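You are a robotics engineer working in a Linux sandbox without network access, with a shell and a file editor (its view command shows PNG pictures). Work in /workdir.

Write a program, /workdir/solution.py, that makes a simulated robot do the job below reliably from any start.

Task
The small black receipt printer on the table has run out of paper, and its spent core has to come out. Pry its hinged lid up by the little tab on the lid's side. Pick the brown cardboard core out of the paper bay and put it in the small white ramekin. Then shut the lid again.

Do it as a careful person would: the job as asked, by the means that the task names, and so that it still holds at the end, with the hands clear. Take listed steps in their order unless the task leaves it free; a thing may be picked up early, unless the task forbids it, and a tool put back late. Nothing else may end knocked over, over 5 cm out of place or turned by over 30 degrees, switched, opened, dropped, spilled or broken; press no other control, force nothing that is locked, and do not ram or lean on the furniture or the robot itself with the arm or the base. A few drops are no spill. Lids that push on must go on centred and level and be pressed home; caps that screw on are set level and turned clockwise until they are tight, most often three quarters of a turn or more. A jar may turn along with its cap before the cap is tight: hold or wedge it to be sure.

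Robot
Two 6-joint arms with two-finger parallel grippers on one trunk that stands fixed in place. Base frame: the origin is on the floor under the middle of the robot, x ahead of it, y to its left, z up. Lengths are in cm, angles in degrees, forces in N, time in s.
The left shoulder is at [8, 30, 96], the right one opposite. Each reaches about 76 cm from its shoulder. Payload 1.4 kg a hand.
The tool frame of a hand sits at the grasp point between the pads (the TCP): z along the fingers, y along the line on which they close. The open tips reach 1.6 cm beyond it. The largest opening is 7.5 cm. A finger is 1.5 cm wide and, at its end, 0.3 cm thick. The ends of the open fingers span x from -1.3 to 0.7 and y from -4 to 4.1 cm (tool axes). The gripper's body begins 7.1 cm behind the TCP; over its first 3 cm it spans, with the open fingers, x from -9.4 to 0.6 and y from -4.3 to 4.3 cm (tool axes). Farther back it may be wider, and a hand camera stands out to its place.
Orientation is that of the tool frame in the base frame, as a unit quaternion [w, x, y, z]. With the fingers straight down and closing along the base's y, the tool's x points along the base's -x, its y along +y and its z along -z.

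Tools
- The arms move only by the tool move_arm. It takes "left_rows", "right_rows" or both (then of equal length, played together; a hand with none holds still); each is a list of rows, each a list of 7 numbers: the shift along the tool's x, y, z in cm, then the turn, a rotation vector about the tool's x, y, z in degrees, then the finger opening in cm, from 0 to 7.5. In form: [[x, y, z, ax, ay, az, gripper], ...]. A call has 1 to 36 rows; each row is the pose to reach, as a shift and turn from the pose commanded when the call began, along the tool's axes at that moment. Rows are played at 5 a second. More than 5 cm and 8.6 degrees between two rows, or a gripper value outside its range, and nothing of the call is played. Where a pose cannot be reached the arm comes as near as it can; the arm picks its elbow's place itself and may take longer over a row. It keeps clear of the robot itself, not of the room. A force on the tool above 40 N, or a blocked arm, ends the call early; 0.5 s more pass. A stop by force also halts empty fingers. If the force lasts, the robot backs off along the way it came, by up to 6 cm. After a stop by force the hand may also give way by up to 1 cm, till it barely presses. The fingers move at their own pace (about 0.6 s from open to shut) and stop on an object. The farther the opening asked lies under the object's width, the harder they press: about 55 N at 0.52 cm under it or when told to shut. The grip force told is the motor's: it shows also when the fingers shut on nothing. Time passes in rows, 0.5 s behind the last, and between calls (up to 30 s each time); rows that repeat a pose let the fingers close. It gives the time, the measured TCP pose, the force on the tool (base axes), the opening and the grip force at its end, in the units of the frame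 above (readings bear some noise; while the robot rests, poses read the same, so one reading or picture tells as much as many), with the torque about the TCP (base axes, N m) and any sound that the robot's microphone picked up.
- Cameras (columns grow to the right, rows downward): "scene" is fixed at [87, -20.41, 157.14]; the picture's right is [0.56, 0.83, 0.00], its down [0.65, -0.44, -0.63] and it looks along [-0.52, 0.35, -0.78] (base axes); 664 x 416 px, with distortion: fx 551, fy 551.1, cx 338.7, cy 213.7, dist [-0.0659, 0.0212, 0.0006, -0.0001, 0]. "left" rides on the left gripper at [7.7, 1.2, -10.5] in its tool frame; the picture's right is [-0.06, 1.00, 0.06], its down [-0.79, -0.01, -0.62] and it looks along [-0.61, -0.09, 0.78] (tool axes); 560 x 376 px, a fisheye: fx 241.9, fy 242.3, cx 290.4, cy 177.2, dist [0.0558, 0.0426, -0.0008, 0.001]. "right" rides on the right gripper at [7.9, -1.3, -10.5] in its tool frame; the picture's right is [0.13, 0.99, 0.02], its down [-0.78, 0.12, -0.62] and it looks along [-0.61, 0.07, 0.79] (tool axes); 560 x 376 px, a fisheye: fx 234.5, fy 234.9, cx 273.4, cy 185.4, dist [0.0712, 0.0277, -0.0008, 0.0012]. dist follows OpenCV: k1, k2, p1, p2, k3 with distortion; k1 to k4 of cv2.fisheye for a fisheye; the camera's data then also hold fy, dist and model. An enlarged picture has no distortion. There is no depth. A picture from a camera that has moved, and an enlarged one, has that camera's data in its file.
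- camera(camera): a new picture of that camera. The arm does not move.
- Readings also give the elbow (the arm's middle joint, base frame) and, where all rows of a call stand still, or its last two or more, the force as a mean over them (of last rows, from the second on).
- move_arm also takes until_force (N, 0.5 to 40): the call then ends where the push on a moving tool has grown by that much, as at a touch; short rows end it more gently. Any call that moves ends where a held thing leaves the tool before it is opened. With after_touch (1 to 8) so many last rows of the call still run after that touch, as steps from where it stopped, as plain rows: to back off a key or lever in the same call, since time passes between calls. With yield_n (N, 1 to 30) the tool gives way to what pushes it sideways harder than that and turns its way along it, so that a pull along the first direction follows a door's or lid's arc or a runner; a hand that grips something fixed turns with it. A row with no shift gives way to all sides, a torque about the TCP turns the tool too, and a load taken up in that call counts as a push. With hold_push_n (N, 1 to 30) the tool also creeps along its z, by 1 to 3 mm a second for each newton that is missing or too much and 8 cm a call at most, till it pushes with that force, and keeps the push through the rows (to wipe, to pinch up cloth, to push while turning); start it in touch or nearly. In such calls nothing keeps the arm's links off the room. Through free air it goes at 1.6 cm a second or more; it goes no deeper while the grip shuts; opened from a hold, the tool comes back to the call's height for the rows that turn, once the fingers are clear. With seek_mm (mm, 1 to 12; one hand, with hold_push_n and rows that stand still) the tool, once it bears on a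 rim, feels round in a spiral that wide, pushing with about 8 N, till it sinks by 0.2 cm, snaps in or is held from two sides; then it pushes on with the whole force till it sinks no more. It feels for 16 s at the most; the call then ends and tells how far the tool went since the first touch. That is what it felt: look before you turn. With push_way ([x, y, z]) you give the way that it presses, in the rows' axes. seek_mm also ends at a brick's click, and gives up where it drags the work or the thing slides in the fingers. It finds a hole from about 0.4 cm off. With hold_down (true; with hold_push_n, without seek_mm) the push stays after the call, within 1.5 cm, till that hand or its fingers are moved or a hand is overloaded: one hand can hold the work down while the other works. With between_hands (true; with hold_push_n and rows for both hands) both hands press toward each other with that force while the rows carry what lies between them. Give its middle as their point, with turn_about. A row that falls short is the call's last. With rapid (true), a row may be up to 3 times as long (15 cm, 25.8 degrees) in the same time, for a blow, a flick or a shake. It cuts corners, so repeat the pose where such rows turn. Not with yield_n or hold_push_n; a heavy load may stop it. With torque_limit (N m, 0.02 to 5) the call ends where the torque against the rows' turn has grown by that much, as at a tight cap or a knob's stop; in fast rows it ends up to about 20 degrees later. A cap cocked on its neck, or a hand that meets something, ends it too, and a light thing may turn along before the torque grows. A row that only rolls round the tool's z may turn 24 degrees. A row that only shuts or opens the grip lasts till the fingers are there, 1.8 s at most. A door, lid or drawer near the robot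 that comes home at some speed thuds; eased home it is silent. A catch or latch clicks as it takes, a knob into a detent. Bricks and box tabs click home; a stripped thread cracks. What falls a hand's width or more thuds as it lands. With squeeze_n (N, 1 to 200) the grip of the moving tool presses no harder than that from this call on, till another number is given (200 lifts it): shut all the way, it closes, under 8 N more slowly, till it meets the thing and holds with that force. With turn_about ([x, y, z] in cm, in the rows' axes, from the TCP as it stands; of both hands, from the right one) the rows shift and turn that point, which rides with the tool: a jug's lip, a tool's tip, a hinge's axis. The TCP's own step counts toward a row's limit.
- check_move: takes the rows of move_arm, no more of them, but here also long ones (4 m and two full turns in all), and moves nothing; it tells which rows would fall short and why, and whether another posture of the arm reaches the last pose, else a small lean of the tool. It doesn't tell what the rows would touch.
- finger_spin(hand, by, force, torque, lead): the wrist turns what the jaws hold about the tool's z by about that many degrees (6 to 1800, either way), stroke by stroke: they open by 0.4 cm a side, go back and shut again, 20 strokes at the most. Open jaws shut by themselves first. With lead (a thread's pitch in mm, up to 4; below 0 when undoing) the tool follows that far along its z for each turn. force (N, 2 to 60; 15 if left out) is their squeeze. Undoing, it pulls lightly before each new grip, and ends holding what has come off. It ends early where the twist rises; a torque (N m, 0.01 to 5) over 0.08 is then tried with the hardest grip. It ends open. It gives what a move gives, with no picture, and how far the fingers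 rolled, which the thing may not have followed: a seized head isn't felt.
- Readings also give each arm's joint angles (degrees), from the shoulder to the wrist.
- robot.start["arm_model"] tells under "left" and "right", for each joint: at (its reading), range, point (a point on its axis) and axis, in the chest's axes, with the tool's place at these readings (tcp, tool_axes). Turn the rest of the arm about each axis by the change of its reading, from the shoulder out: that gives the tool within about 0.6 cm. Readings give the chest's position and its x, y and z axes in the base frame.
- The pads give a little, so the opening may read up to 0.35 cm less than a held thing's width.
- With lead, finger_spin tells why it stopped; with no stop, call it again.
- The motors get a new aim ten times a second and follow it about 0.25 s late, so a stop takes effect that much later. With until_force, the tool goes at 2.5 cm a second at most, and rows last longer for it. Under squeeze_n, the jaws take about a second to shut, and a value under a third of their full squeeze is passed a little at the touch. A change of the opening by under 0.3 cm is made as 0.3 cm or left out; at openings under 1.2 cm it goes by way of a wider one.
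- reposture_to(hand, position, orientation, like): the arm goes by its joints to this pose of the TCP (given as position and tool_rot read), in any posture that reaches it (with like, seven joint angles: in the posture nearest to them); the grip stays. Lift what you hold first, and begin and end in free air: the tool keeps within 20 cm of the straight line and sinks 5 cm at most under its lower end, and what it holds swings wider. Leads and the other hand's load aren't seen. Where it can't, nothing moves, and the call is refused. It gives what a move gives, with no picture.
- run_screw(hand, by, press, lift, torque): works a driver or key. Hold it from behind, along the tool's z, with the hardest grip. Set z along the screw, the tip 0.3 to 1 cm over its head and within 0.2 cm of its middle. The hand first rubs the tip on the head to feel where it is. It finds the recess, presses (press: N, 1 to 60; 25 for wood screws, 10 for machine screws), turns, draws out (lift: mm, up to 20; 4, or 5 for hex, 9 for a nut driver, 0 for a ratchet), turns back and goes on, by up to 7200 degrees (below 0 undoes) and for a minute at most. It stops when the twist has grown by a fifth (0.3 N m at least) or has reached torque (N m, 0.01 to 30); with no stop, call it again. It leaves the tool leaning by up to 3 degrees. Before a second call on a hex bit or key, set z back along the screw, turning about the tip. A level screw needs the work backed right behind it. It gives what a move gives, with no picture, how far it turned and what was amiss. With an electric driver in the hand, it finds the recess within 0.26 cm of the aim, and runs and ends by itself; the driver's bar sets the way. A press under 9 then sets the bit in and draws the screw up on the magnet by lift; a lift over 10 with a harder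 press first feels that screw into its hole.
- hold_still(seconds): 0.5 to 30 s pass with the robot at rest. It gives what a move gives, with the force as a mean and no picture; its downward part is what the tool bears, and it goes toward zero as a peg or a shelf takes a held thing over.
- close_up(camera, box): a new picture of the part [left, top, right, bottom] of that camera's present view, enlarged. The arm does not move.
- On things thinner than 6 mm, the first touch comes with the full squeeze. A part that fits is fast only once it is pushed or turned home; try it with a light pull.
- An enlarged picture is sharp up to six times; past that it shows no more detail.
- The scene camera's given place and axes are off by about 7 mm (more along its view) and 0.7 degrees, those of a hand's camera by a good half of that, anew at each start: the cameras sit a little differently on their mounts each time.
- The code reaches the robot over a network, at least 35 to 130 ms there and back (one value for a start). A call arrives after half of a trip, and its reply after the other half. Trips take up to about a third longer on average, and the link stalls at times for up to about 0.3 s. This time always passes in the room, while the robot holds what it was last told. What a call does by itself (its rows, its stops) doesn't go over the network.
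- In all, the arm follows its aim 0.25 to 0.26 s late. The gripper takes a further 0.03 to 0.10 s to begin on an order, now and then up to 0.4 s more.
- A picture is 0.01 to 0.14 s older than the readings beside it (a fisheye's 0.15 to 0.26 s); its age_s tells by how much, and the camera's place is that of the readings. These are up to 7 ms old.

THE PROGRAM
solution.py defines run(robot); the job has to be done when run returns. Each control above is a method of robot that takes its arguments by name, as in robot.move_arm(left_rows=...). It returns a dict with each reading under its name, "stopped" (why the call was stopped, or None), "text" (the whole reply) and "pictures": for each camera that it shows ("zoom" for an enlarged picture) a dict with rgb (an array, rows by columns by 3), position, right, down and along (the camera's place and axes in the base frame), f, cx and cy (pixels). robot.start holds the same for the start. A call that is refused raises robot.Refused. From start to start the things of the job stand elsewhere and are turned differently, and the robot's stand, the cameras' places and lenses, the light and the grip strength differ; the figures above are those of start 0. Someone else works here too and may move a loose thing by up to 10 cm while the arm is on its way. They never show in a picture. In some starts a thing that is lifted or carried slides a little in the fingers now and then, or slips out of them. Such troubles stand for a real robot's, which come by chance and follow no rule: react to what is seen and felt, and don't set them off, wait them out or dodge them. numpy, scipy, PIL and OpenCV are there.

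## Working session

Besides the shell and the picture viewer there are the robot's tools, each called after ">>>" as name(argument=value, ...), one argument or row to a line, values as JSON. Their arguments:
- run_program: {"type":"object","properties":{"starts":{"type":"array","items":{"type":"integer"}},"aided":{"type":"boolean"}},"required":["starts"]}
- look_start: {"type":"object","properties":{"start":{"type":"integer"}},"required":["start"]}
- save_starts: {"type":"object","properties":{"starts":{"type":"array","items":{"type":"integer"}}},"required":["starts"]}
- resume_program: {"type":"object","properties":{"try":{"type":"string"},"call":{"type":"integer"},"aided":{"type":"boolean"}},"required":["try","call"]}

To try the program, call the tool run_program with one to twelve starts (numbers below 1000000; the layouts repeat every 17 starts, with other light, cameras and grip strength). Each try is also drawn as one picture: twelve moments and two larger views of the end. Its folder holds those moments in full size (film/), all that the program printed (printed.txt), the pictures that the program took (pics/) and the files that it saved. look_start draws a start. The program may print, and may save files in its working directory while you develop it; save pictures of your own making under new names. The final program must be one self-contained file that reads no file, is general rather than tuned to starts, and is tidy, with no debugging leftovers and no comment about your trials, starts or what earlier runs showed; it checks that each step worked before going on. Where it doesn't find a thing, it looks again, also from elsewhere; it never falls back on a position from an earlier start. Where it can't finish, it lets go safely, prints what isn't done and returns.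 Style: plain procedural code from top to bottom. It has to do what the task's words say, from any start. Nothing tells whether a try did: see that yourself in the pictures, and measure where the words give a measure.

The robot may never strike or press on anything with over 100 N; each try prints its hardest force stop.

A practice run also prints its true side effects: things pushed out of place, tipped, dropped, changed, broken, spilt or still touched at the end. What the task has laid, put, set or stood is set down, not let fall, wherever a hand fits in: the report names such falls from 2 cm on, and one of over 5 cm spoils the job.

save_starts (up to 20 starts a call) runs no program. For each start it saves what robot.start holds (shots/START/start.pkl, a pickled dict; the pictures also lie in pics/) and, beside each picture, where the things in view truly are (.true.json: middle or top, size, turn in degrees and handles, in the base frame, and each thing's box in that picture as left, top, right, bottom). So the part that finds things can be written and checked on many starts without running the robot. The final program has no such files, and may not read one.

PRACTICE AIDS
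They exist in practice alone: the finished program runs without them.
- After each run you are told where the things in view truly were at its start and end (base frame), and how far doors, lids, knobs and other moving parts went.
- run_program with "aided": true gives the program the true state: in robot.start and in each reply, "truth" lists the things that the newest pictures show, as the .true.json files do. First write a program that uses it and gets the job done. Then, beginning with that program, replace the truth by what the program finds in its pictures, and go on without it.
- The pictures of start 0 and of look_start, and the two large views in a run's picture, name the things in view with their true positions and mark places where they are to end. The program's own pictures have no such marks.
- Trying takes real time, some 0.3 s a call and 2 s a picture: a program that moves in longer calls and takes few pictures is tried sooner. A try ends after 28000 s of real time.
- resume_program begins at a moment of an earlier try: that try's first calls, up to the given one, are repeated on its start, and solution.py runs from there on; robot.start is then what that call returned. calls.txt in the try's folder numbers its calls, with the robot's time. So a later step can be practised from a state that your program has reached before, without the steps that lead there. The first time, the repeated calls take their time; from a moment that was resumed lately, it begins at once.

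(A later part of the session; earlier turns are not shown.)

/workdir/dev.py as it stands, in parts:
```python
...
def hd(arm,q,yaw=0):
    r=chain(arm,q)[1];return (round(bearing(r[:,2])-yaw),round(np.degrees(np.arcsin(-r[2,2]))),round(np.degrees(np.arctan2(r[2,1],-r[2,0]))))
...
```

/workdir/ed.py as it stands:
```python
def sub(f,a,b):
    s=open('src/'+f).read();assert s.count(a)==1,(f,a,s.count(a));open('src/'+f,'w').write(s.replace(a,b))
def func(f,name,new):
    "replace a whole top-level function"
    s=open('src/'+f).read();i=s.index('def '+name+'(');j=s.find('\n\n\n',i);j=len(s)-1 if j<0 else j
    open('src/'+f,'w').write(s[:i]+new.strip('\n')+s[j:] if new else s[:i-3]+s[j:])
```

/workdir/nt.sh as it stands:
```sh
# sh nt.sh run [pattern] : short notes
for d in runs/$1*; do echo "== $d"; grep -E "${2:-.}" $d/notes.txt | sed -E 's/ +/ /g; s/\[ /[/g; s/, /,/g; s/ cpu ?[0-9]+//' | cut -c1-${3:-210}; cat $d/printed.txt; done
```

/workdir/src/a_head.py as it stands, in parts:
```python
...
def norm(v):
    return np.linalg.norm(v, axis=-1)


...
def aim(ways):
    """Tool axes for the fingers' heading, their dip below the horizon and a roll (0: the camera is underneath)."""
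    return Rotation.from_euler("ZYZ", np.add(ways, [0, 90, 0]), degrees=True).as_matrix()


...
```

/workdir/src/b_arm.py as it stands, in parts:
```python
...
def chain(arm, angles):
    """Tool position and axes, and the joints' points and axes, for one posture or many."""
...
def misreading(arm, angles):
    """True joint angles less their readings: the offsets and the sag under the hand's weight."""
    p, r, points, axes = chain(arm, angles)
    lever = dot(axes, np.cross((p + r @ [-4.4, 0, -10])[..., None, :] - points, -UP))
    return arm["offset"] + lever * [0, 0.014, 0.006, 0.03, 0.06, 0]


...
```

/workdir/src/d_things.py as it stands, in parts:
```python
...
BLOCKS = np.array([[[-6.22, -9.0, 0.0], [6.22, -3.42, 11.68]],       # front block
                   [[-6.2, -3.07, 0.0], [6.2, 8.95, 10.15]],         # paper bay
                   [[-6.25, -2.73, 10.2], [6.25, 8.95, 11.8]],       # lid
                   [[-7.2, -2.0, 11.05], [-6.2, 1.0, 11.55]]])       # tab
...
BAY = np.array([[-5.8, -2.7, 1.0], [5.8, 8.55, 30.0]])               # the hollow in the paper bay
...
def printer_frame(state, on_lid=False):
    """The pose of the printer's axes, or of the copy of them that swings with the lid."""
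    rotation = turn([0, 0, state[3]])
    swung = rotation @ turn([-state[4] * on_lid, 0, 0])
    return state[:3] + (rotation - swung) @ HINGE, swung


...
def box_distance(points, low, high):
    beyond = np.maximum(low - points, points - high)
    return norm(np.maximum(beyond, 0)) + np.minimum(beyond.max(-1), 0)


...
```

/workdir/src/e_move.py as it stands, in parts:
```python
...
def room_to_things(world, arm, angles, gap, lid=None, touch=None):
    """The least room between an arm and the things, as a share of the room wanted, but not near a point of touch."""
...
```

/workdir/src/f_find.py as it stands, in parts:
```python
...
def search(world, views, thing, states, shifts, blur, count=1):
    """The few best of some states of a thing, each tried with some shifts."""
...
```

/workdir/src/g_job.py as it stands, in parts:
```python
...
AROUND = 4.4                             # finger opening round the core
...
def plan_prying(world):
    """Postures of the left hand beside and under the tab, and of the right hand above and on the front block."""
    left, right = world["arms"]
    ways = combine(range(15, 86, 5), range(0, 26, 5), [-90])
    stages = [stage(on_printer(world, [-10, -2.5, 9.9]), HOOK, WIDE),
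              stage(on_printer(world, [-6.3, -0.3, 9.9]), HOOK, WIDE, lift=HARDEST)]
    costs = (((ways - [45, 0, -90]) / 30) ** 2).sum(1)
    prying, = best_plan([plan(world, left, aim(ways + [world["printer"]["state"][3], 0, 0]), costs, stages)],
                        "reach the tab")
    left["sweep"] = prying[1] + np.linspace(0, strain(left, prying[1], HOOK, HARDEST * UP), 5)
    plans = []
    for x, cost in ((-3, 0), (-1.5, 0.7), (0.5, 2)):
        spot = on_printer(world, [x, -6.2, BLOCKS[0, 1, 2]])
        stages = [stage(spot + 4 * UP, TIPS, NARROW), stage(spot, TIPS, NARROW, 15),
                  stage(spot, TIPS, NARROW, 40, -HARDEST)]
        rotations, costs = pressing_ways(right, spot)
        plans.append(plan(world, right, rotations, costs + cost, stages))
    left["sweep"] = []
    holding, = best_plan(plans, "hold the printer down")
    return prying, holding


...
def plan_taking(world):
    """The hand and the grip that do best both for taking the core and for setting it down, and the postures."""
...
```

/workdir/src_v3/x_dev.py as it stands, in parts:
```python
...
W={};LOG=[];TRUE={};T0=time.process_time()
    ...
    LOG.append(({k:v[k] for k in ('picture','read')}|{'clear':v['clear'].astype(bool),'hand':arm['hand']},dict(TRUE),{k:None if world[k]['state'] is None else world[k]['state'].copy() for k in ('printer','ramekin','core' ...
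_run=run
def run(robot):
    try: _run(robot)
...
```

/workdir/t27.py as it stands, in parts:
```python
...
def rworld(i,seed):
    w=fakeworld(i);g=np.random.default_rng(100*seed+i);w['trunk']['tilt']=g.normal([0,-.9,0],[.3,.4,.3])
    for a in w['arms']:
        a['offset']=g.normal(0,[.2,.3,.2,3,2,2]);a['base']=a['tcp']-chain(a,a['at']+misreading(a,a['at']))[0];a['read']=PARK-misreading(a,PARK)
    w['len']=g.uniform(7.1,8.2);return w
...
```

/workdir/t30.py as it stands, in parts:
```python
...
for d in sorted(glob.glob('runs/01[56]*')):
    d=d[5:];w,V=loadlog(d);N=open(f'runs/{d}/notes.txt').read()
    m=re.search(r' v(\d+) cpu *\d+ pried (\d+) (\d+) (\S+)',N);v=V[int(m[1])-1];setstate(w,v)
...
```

```bash
cd /workdir; sh nt.sh 020_start103 . 250 | grep -v ' pry ' | sed 's/| P\[.*L/| L/'; sh nt.sh 020 'pried|settle|!!|grip|moved|offset|down' 130 | sed 's/| P\[.*//' | tail -n +28 | awk '/^==/{printf "\n%s\n",$0;next}{$1=$2=$3="";printf "%s;",$0}' | sed -E 's/ +/ /g'
```

```text
== runs/020_start103
 40.2 c34 v16 printer 0.37 [53.99 -12. 74.18 -93.14 0.1 ] | L-0.0 R[63.1,1.8,76.5] C[57.1,-12.1,79.0] 0
 40.2 c34 v16 ramekin [0.35] [63.12 1.84 74.29 0. -0. 4.3 4.18] | L-0.0 R[63.1,1.8,76.5] C[57.1,-12.1,79.0] 0
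 62.8 c38 v18 moved? 0.31 0.25 [0. 0. 0.] | L-0.0 R[63.1,1.8,76.5] C[57.1,-12.1,79.0] 0
 65.5 c40 v18 settle left 0.08 [-0.01 -0.02 0.08] | L-0.0 R[63.1,1.8,76.5] C[57.1,-12.1,79.0] 0
 70.3 c45 v18 settle right 0.34 [-0.04 0.07 0.31] | L-0.0 R[63.1,1.8,76.5] C[57.1,-12.1,79.0] 0
 84.5 c58 v18 pried 20 26 18.59 0.85 | L55.2 R[63.1,1.8,76.5] C[57.1,-12.2,79.0] 0
110.4 c70 v20 printer 0.43 [54.13 -12.04 74.29 -93.11 49.88] | L55.1 R[63.1,1.8,76.5] C[57.1,-12.2,79.0] 0
110.4 c70 v20 ramekin [0.19 0.25] [63.27 1.82 74.29 0. -0. 4.31 4.19] | L55.1 R[63.1,1.8,76.5] C[57.1,-12.2,79.0] 0
116.9 c72 v21 moved? 0.38 0.31 [0. -0.5 0. ] | L55.1 R[63.1,1.8,76.5] C[57.1,-12.2,79.0] 0
120.8 c76 v21 settle left 0.10 [-0.06 0.03 0.08] | L55.1 R[63.1,1.8,76.5] C[57.1,-12.2,79.0] 0
141.9 c84 v23 printer 0.50 [54.34 -12.05 74.29 -93.12 92.66] | L93.6 R[63.1,1.8,76.5] C[57.1,-12.2,79.0] 0
141.9 c84 v23 ramekin [0.18 0.24] [63.54 1.79 74.29 0. -0. 4.31 4.2 ] | L93.6 R[63.1,1.8,76.5] C[57.1,-12.2,79.0] 0
158.6 c90 v25 printer 0.43 [54.27 -11.95 74.28 -93.37 91.38] | L93.6 R[63.1,1.8,76.5] C[57.1,-12.2,79.0] 0
158.6 c90 v25 ramekin [0.34 0.4 ] [63.47 2.03 74.29 0. -0. 4.32 4.21] | L93.6 R[63.1,1.8,76.5] C[57.1,-12.2,79.0] 0
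158.6 c90 v25 core [0.54 0.03] [57.35 -12.06 75.29 -0.11 -0.02 7.54 1.13] | L93.6 R[63.1,1.8,76.5] C[57.1,-12.2,79.0] 0
158.6 c90 v25 take right 45 1.80 [11.02 49.73 78.8 24.16 52.52 -49.77] [0.7 0.81 0.92] | L93.6 R[63.1,1.8,76.5] C[57.1,-12.2,79.0] 0
168.1 c92 v25 settle right 0.14 [0.04 -0.13 -0.04] | L93.6 R[63.1,1.8,76.5] C[57.1,-12.2,79.0] 0
168.1 c93 v26 offset 0.50 [-0.25 -0.05 -0.26] | L93.6 R[63.1,1.8,76.5] C[57.1,-12.2,79.0] 0
174.9 c99 v26 settle right 0.28 [0.18 -0.07 0.12] | L93.6 R[63.1,1.8,76.5] C[57.1,-12.2,79.0] 0
178.5 c100 v26 grip 2.25 6.50 | L93.6 R[63.1,1.8,76.5] C[56.7,-12.1,79.0] 1
181.4 c101 v26 !! stopped in row 9 (right hand): the held thing left the tool; the commanded pose is now the measured one [] | L93.7 R[63.1,1.8,76.5] C[55.4,-12.4,79.0] 1
203.8 c110 v28 printer 0.45 [54.23 -11.99 74.28 -93.22 89.63] | L93.7 R[63.1,1.8,76.5] C[55.4,-12.3,79.0] 0
203.8 c110 v28 ramekin [0.27 0.33] [63.48 2.07 74.29 0. -0. 4.32 4.2 ] | L93.7 R[63.1,1.8,76.5] C[55.4,-12.3,79.0] 0
203.8 c110 v28 core [0.53 0.02] [55.5 -12.27 75.28 -0.04 0. 7.56 1.14] | L93.7 R[63.1,1.8,76.5] C[55.4,-12.3,79.0] 0
203.8 c110 v28 take right 28 2.80 [22.55 48.86 77.11 29.57 103.11 26.31] [0.38 0.4 0.52] | L93.7 R[63.1,1.8,76.5] C[55.4,-12.3,79.0] 0
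222.0 c114 v28 settle right 0.06 [-0.01 -0.01 0.06] | L93.7 R[63.1,1.8,76.5] C[55.4,-12.3,79.0] 0
222.0 c115 v29 offset 0.39 [-0.25 0.12 -0.3 ] | L93.7 R[63.1,1.8,76.5] C[55.4,-12.3,79.0] 0
228.8 c121 v29 settle right 0.43 [0.35 0.14 0.19] | L93.7 R[63.1,1.8,76.5] C[55.4,-12.3,79.0] 0
232.2 c122 v29 grip 2.25 8.40 | L93.7 R[63.1,1.8,76.5] C[55.3,-12.4,79.0] 0
244.2 c129 v29 settle right 0.51 [-0.08 0.07 -0.14] | L93.7 R[63.1,1.8,76.5] C[62.6,1.6,84.1] 19
244.2 c131 v31 moved? 0.17 0.03 [-0.5 0. 0. ] | L93.7 R[63.1,1.8,76.5] C[62.6,1.6,84.1] 19
248.8 c135 v31 settle right 0.06 [-0.03 0.05 -0.02] | L93.7 R[63.1,1.8,76.5] C[63.2,2.1,78.7] 19
248.8 c135 v31 set [-0.04 0.05 -0.02] | L93.7 R[63.1,1.8,76.5] C[63.2,2.1,78.7] 19
249.8 c136 v31 rest [-0.13 0.01 -0.23] | L93.7 R[63.1,1.8,76.5] C[63.2,2.1,78.7] 19
274.2 c145 v33 printer 0.23 [54.75 -12.09 74.28 -92.93 88.49] | L93.7 R[63.1,1.8,76.5] C[61.6,2.6,78.3] 44
274.2 c145 v33 ramekin [0.48 0.54] [63.28 1.81 74.29 0. -0. 4.33 4.2 ] | L93.7 R[63.1,1.8,76.5] C[61.6,2.6,78.3] 44
274.2 c145 v33 core [0. -0.04] [52.9 -16.36 75.28 0. 0. 7.54 1.15] | L93.7 R[63.1,1.8,76.5] C[61.6,2.6,78.3] 44
294.2 c151 v35 printer 0.33 [54.27 -12.09 74.27 -93.04 92.81] | L93.7 R[63.1,1.8,76.5] C[61.6,2.6,78.3] 44
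294.2 c151 v35 ramekin [0.51 0.57] [63.46 1.82 74.29 -0. -0. 4.35 4.2 ] | L93.7 R[63.1,1.8,76.5] C[61.6,2.6,78.3] 44
294.2 c151 v35 core [-0. 0.56 0.08 0.15 0.05 0.12 0.09 0.02 0.12] [64.37 2.22 75.55 -5.06 0.79 5.42 1.17] | L93.7 R[63.1,1.8,76.5] C[61.6,2.6,78.3] 44
294.2 c151 v35 shut right [16.95 48.22 55.27 28.73 103.83 12.18] [22.2 28.82 99.25 15.09 104.7 18.66] [0.87 0.74 0.66 0.45 0.38 0.42 0.45 0.45] | L93.7 R[63.1,1.8,76.5] C[61.6,2.6,78.3] 44
314.0 c153 v36 moved? 0.40 0.38 [-0.5 1. 0. ] | L93.7 R[63.1,1.8,76.5] C[61.6,2.6,78.3] 44
322.1 c156 v36 down 4 [-0.75 -2.42 12.07] | L2.2 R[63.1,1.8,76.5] C[61.6,2.6,78.3] 44
324.2 c157 v36 !! None ['heard: click'] | L-0.0 R[63.1,1.8,76.5] C[61.6,2.6,78.3] 44
324.2 c157 v36 down 20.00 [-1.39 -2.39 11.05] | L-0.0 R[63.1,1.8,76.5] C[61.6,2.6,78.3] 44
343.4 c166 v38 printer 0.50 [54.16 -12.05 74.27 -93.17 0.33] | L-0.0 R[63.1,1.8,76.5] C[61.6,2.6,78.3] 44
343.4 c166 v38 ramekin [0.2 0.26] [63.27 1.91 74.29 -0. -0. 4.35 4.2 ] | L-0.0 R[63.1,1.8,76.5] C[61.6,2.6,78.3] 44
343.4 c166 v38 end [-0.11 -0.01 0.01 -2.95 0.08 -1.35] [-0.13 -0.13 0.35 0.07 -1.11 0.54] | L-0.0 R[63.1,1.8,76.5] C[61.6,2.6,78.3] 44
Done: the core is in the ramekin and the lid is shut.
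 settle right 0.66 [0.41 0.23 0.53]; pried 16 20.93 11.51 1.01; moved? 0.38 0.32 [-0.5 -1. 0. ]; settle left 0.12 [0.04 0.07 -0.09]; settle right 0.11 [0.01 -0.11 0.02]; offset 0.52 [0.02 0.14 0.17]; settle right 0.10 [-0.07 -0.06 -0.04]; grip 2.08 10.50; settle right 0.32 [0. -0.04 -0.09]; moved? 0.22 0.04 [0. 0. 0.]; settle right 0.28 [0.23 0.06 0.11]; moved? 0.31 0.30 [-0.5 0. 0. ]; down 4 [-2.22 -1.45 12.02]; !! None ['heard: click']; down 18.00 [-2.7 -1.5 11.03]; is in the ramekin and the lid is shut.;
== runs/020_start112
 moved? 0.26 0.25 [0.5 0. 0. ]; settle left 0.10 [-0.01 0.01 -0.1 ]; settle right 0.53 [0.11 -0.05 0.52]; pried 12 26 7.65 0.88; moved? 0.44 0.40 [0. -0.5 0. ]; settle left 0.11 [0.08 0.04 0.06]; settle left 0.11 [-0.08 0.06 -0.05]; offset 0.39 [-0.13 0.14 -0.26]; settle left 0.32 [0.12 -0.13 0.19]; grip 2.09 8.40; settle left 0.08 [-0.04 0.07 -0.01]; moved? 0.17 0.07 [-0.5 0. 0. ]; settle left 0.19 [-0.06 0.05 -0.02]; moved? 0.56 0.43 [0. 0. 0.]; !! None ['heard: click']; down 4 [-0.97 -2.62 11.97]; is in the ramekin and the lid is shut.;
== runs/020_start115
 moved? 0.22 0.21 [0. 0. 0.]; settle left 0.09 [0.02 0.03 -0.08]; settle right 0.84 [0.52 0.27 0.61]; pried 16 21.97 10.38 0.62; moved? 0.44 0.35 [0. -0.5 0. ]; settle left 0.13 [0.02 0.07 0.11]; settle right 0.56 [0.02 -0.03 -0.32]; offset 0.49 [-0.05 -0.1 -0.08]; settle right 0.11 [0. 0.09 0.06]; grip 2.06 9.40; settle right 0.52 [-0.08 -0.2 -0.44]; moved? 0.32 0.10 [0. 0. 0.]; settle right 0.11 [-0.04 -0.09 0.04]; moved? 0.45 0.44 [-0.5 1. 0. ]; down 4 [-1.01 -2.65 12.23]; !! None ['heard: click']; down 18.00 [-1.42 -2.81 11.38]; is in the ramekin and the lid is shut.;
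== runs/020_start116
 moved? 0.22 0.16 [0. 0. 0.]; settle left 0.15 [0.05 0.05 -0.13]; settle right 0.73 [0.44 0.23 0.57]; pried 12 21.85 8.13 0.62; moved? 0.48 0.48 [-0.5 -0.5 0. ]; settle left 0.11 [-0. -0.07 0.09]; settle right 0.09 [0.06 -0.06 -0.04]; offset 0.55 [-0.1 -0.12 -0.25]; settle right 0.43 [0.37 0.01 0.24]; grip 2.24 6.90; settle right 0.09 [0.06 -0.06 0.01]; moved? 0.36 0.05 [0. 0. 0.]; settle right 0.14 [-0. -0.04 0.14]; moved? 0.47 0.38 [0. 0.5 0. ]; down 4 [-0.62 -2.67 12.1 ]; !! None ['heard: click']; down 14.00 [-0.92 -2.81 11.47]; is in the ramekin and the lid is shut.;
== runs/020_start117
 moved? 0.29 0.22 [-0.5 0. 0. ]; settle left 0.09 [0.06 0.06 -0.01]; settle right 0.44 [0.06 -0.1 0.42]; pried 16 26 8.82 0.72; moved? 0.46 0.43 [-1. -0.5 0. ]; settle left 0.10 [-0.06 -0.02 0.08]; settle right 0.05 [0. -0.01 0.04]; offset 0.53 [-0.29 0.1 -0.08]; settle right 0.57 [0.48 -0.06 0.17]; grip 2.13 4.10; settle right 0.77 [-0.18 -0.15 -0.28]; moved? 0.21 0.02 [0. 0. 0.]; settle right 0.15 [0.14 0.02 0.04]; moved? 0.36 0.39 [-1. 1. 0.]; down 4 [-0.89 -2.46 12.14]; !! None ['heard: click']; down 18.00 [-1.35 -2.48 11.2 ]; is in the ramekin and the lid is shut.;
== runs/020_start118
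 moved? 0.29 0.19 [-0.5 0. 0. ]; settle left 0.14 [-0. 0.09 0.11]; settle right 0.36 [0.03 -0.03 0.35]; pried 18 26 15.26 0.77; moved? 0.43 0.47 [-1. -1. 0.]; settle left 0.14 [0.04 0.08 -0.12]; settle right 0.12 [-0.06 0.05 0.09]; offset 0.38 [-0.13 0.1 -0.15]; settle right 0.10 [0.08 0. 0.06]; grip 1.99 6.80; settle right 0.06 [-0. -0.05 0.03]; moved? 0.38 0.06 [0. 0. 0.]; settle right 0.13 [0. 0.09 0.1 ]; moved? 0.46 0.37 [0. 0.5 0. ]; down 4 [-0.78 -2.71 12.05]; !! None ['heard: click']; down 20.00 [-1.41 -2.76 11.14]; is in the ramekin and the lid is shut.;
== runs/020_start119
 moved? 0.28 0.21 [0. 0. 0.]; settle left 0.21 [-0.06 0.07 -0.22]; settle right 0.61 [0.51 0.26 0.5 ]; pried 16 26 21.59 0.62; moved? 0.42 0.44 [-1.5 -1.5 0. ]; settle left 0.05 [-0.03 -0.04 0. ]; settle left 0.12 [-0. 0.07 -0.1 ]; offset 0.30 [-0.12 0.13 -0.36]; settle left 0.22 [0.01 0.09 -0.22]; grip 1.98 6.90; settle left 0.17 [0.08 -0.09 -0.09]; moved? 0.23 0.07 [0. 0. 0.]; settle left 0.07 [0.01 0.06 0.04]; moved? 0.32 0.41 [-3. -2. 0.]; moved? 0.32 0.42 [-3. -2.5 0. ]; down 4 [-2.04 1.59 12.09]; !! None ['heard: click']; down 18.00 [-2.46 1.64 11.05]; is in the ramekin and the lid is shut.;
```

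View /workdir/runs/020_start103/film.png

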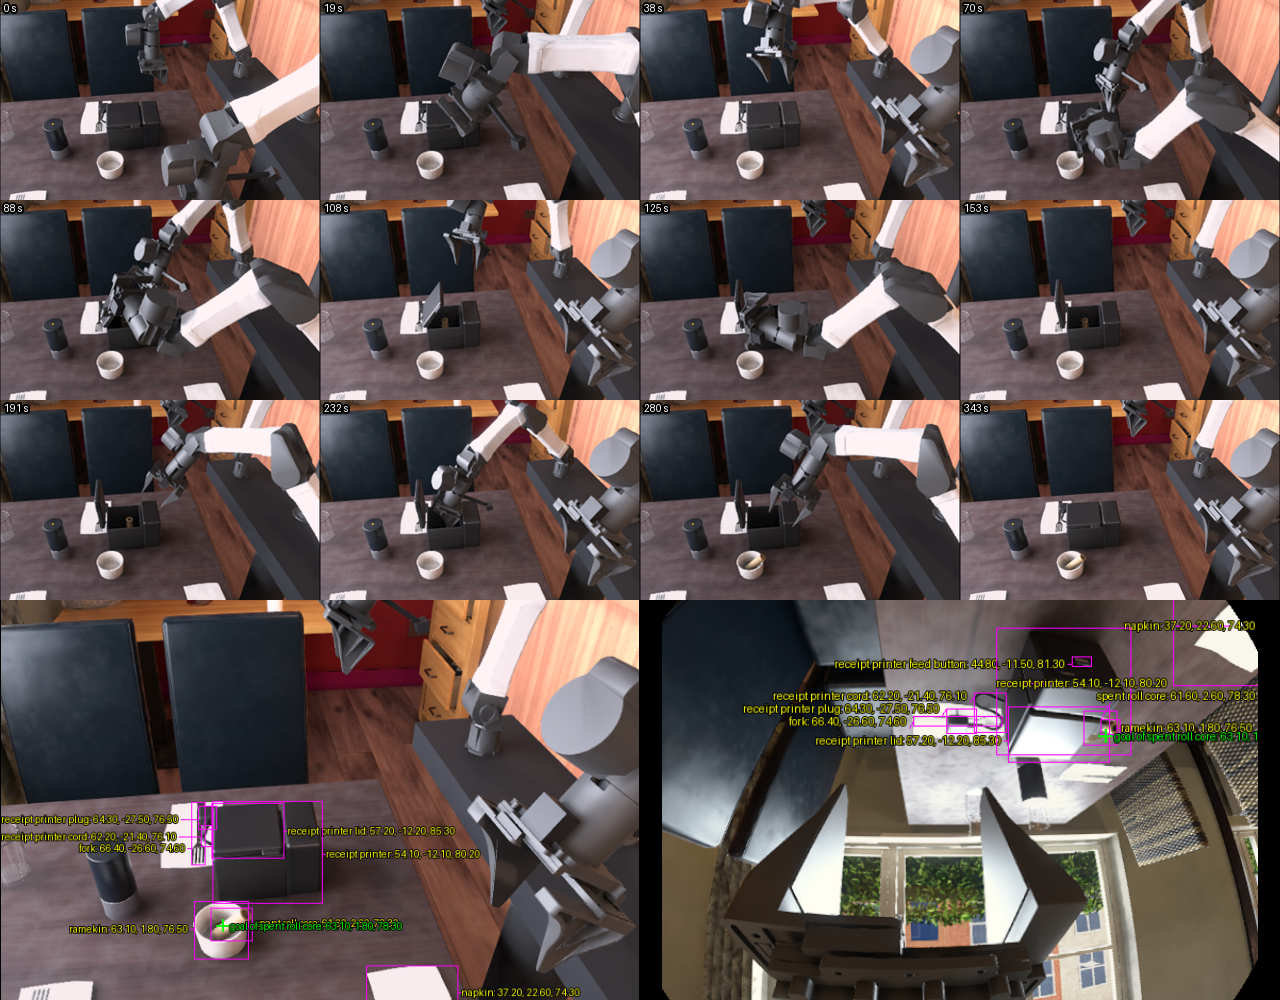

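```bash
cd /workdir; export OMP_NUM_THREADS=1 OPENBLAS_NUM_THREADS=1; cp -r src src_v4; cat > t35.py <<'E'
from t27 import *
def rcore(w,kind,g):
    L=w['len'];o,ax=printer_frame(w['printer']['state'])
    while 1:
        h=g.uniform(0,360);el=90 if kind=='stand' else g.uniform(35,65) if kind=='lean' else 0;a=aim([h,-el,0])[:,2]
        if kind=='table':
            m=np.array([g.uniform(-22,-7),g.uniform(-14,10),1.1]);E=np.linspace(m-L/2*a,m+L/2*a,9)
            if E[:,0].max()<-7.4 and norm((E@ax.T+o-w['ramekin']['state'][:3])[:,:2]).min()>5: f=E[0];break
        else:
            f=np.array([g.normal(0,2.5),g.normal(2,2.5),1+1.1*norm(a[:2])]);E=np.array([f,f+L*a]);d=box_distance(E*[1,1,0]+[0,0,9],*BAY)
            if d.max()<-(1.1 if kind=='stand' else .7) and (kind!='lean' or d[1]>-.95): break
    w['core'].update(state=np.array([*(o+ax@f),*(L*ax@a),1.1]),size=(L,1.1));return (f+L/2*a).round(1),round(h),round(el)
if __name__=='__main__':
  for kind in sys.argv[2:]:
    g=np.random.default_rng(1);n=0
    for i in range(int(sys.argv[1])):
        w=rworld(i%17,i//17);w['printer']['state'][4]=93;d=rcore(w,kind,g);t=time.time()
        try: a,s,gh,p=plan_taking(w);n+=1;r='%s %d d%.1f room %.1f'%(a['hand'][0],s,w['len']-gh,room_to_things(w,a,p[2],AROUND,None,chain(a,p[2])[0]))+str(hd(a,p[2],w['printer']['state'][3]))
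        except GiveUp: r='--'
        print(kind,i,*d,r,'%.0fs'%(time.time()-t),flush=True)
    print(kind,n)
E
timeout 560 python3 t35.py 10 stand lie > o1.txt & timeout 560 python3 t35.py 10 lean table > o2.txt; wait; cat o1.txt o2.txt
```

```text
stand 0 [2.1 2.8 4.6] 184 90 l 49 d1.8 room 1.1(2, 41, 0) 1s
stand 1 [2.3 3.1 4.8] 342 90 r 40 d1.8 room 0.5(77, 50, 0) 8s
stand 2 [1.5 2.9 4.9] 298 90 r 35 d1.8 room 1.4(85, 55, 0) 1s
stand 3 [0.1 3.4 5.1] 10 90 r 49 d1.8 room 1.0(172, 41, 0) 3s
stand 4 [-0.4  0.8  4.8] 119 90 r 28 d1.8 room 1.1(88, 62, 0) 1s
stand 5 [0.1 1.3 5. ] 163 90 l 35 d1.2 room 0.6(60, 50, -32) 6s
stand 6 [-0.6  2.   4.7] 73 90 r 35 d1.8 room 1.0(86, 55, 0) 1s
stand 7 [3.2 4.5 4.9] 101 90 r 20 d1.8 room 0.9(127, 62, -47) 10s
stand 8 [0.5 2.5 4.8] 100 90 r 40 d1.8 room 0.8(88, 50, 0) 7s
stand 9 [-2.8  1.1  5. ] 42 90 r 49 d1.2 room 0.4(167, 38, 26) 14s
stand 10
lie 0 [-2.2  4.   2.1] 119 0 -- 6s
lie 1 [-1.   0.7  2.1] 346 0 -- 5s
lie 2 [0.1 3.6 2.1] 42 0 -- 7s
lie 3 [-1.5  1.   2.1] 221 0 -- 6s
lie 4 [3.2 4.3 2.1] 69 0 -- 6s
lie 5 [1.9 1.3 2.1] 319 0 -- 6s
lie 6 [-0.8  2.3  2.1] 228 0 -- 6s
lie 7 [2.6 3.6 2.1] 73 0 -- 5s
lie 8 [1.1 1.4 2.1] 141 0 -- 5s
lie 9 [-0.4  4.6  2.1] 159 0 -- 5s
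lie 0
lean 0 [1.5 0.1 4.5] 302 50 -- 5s
lean 1 [-0.6  6.   4.8] 69 59 -- 4s
lean 2 [-3.1  0.3  4.8] 290 54 -- 4s
lean 3 [1.  5.6 5. ] 77 58 -- 3s
lean 4 [-0.2  6.5  4.9] 44 64 -- 3s
lean 5 [-0.6  6.2  4.7] 31 46 -- 4s
lean 6 [3.4 3.9 4.5] 42 51 -- 4s
lean 7 [ 1.7 -0.6  4.3] 336 40 -- 6s
lean 8 [-2.5  6.7  4.8] 153 57 -- 4s
lean 9 [ 0.4 -1.1  4.9] 341 55 -- 5s
lean 0
table 0 [-17.3  -3.8   1.1] 342 0 l 60 d1.8 room 0.8(-38, 60, 180) 7s
table 1 [-15.9  -0.8   1.1] 298 0 -- 10s
table 2 [-10.2  -6.7   1.1] 119 0 -- 6s
table 3 [-20.   -4.3   1.1] 163 0 -- 5s
table 4 [-18.1   4.    1.1] 73 0 -- 7s
table 5 [-14.1  -3.    1.1] 14 0 l 60 d1.8 room 0.3(-6, 60, 180) 10s
table 6 [-12.4   6.5   1.1] 22 0 -- 7s
table 7 [-18.1   6.2   1.1] 213 0 -- 5s
table 8 [-20.8   6.5   1.1] 69 0 -- 4s
table 9 [-9.5 -7.2  1.1] 259 0 r 60 d1.8 room 0.8(59, 60, 180) 5s
table 3
```

```bash
cd /workdir; export OMP_NUM_THREADS=1 OPENBLAS_NUM_THREADS=1; python3 - <<'E'
from ed import *
sub('g_job.py','[x, -6.2, BLOCKS[0, 1, 2]])','[x, -6.2, BLOCKS[0, 1, 2] + 0.7])')
sub('x_dev.py','_run=run\n','''_drive=drive;DR=[]
def drive(world,arm,commands,**k):
    r=_drive(world,arm,commands,**k);DR.append((W['n'],world['reply']['clock'],arm['hand'],arm['command'].copy(),arm['read'].copy(),world['reply'][arm['hand']+'_finger_gap'],TRUE.get('spent roll core')));world['DR']=DR;return r
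_settle=settle
def settle(world,arm,angles):
    n=len(DR);r=_settle(world,arm,angles);world.setdefault('ST',[]).append((n,len(DR),angles-misreading(arm,angles)));return r
_run=run
''')
E
sh mk.sh src/x_dev.py
cat > sm.sh <<'E'
# sh sm.sh run : anomalies only
python3 - $1 <<'P'
import glob,sys,re
for d in sorted(glob.glob('/workdir/runs/%s*'%sys.argv[1])):
    o=[]
    for l in open(d+'/notes.txt'):
        a,_,t=l.partition(' | ');a=re.sub(r'\[ ','[',re.sub(' +',' ',re.sub(r'^.*?cpu *\d+ ','',a)));c=re.search(r'c\d+',l)[0];k=a.split()[0];f=re.findall(r'-?\d+\.?\d*',a);L=re.search(r' L(\S+)',t);L=L[1] if L else ''
        tilt=t.split()[-1] if t.strip() else ''
        if k=='pried': o.append('pried %s L%s'%(f[0],L))
        if k=='settle' and float(f[0])>.6 or k=='!!' and 'click' not in a: o.append(c+' '+a[:70]+(t[t.find(' C'):-1] if k=='!!' else ''))
        if k=='moved?' and float(f[0])<max(.1,.85*float(f[1])): o.append(c+' '+a)
        if k=='printer' and float(f[0])<.25: o.append(c+' printer '+f[0])
        if k=='take': o.append(' '.join(a.split()[:4]))
        if k=='grip': o.append(a)
        if k=='rest': o.append('rest tilt '+tilt)
        if k=='down': o.append('down '+f[0])
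        if k=='end': o.append('end %s tilt %s'%(c,tilt))
    print(d[-12:],'; '.join(o))
P
E
sh sm.sh 020
```

```text
020_start103 pried 20 L55.2; take right 45 1.80; grip 2.25 6.50; c101 !! stopped in row 9 (right hand): the held thing left the tool; the co C[55.4, -12.4, 79.0] 1; take right 28 2.80; grip 2.25 8.40; rest tilt 19; c145 printer 0.23; down 4; down 20.00; end c166 tilt 44
020_start105 c49 settle right 0.66 [0.41 0.23 0.53]; pried 16 L42.7; take right 45 1.80; grip 2.08 10.50; rest tilt 0; c128 printer 0.13; down 4; down 18.00; end c143 tilt 0
020_start112 pried 12 L44.6; take left 45 1.80; grip 2.09 8.40; rest tilt 1; c121 printer 0.16; down 4; end c135 tilt 0
020_start115 c47 settle right 0.84 [0.52 0.27 0.61]; pried 16 L54.0; take right 28 2.80; grip 2.06 9.40; rest tilt 0; down 4; down 18.00; end c135 tilt 0
020_start116 c47 settle right 0.73 [0.44 0.23 0.57]; pried 12 L49.4; take right 35 1.80; grip 2.24 6.90; rest tilt 1; down 4; down 14.00; end c131 tilt 0
020_start117 pried 16 L50.9; take right 40 1.80; grip 2.13 4.10; c108 settle right 0.77 [-0.18 -0.15 -0.28]; rest tilt 0; down 4; down 18.00; end c140 tilt 0
020_start118 pried 18 L57.4; take right 28 2.80; grip 1.99 6.80; rest tilt 1; down 4; down 20.00; end c131 tilt 0
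020_start119 c48 settle right 0.61 [0.51 0.26 0.5 ]; pried 16 L56.1; take left 45 2.80; grip 1.98 6.90; rest tilt 1; c123 printer 0.20; c125 moved? 0.32 0.41 [-3. -2. 0.]; c134 moved? 0.32 0.42 [-3. -2.5 0. ]; down 4; down 18.00; end c147 tilt 0
```

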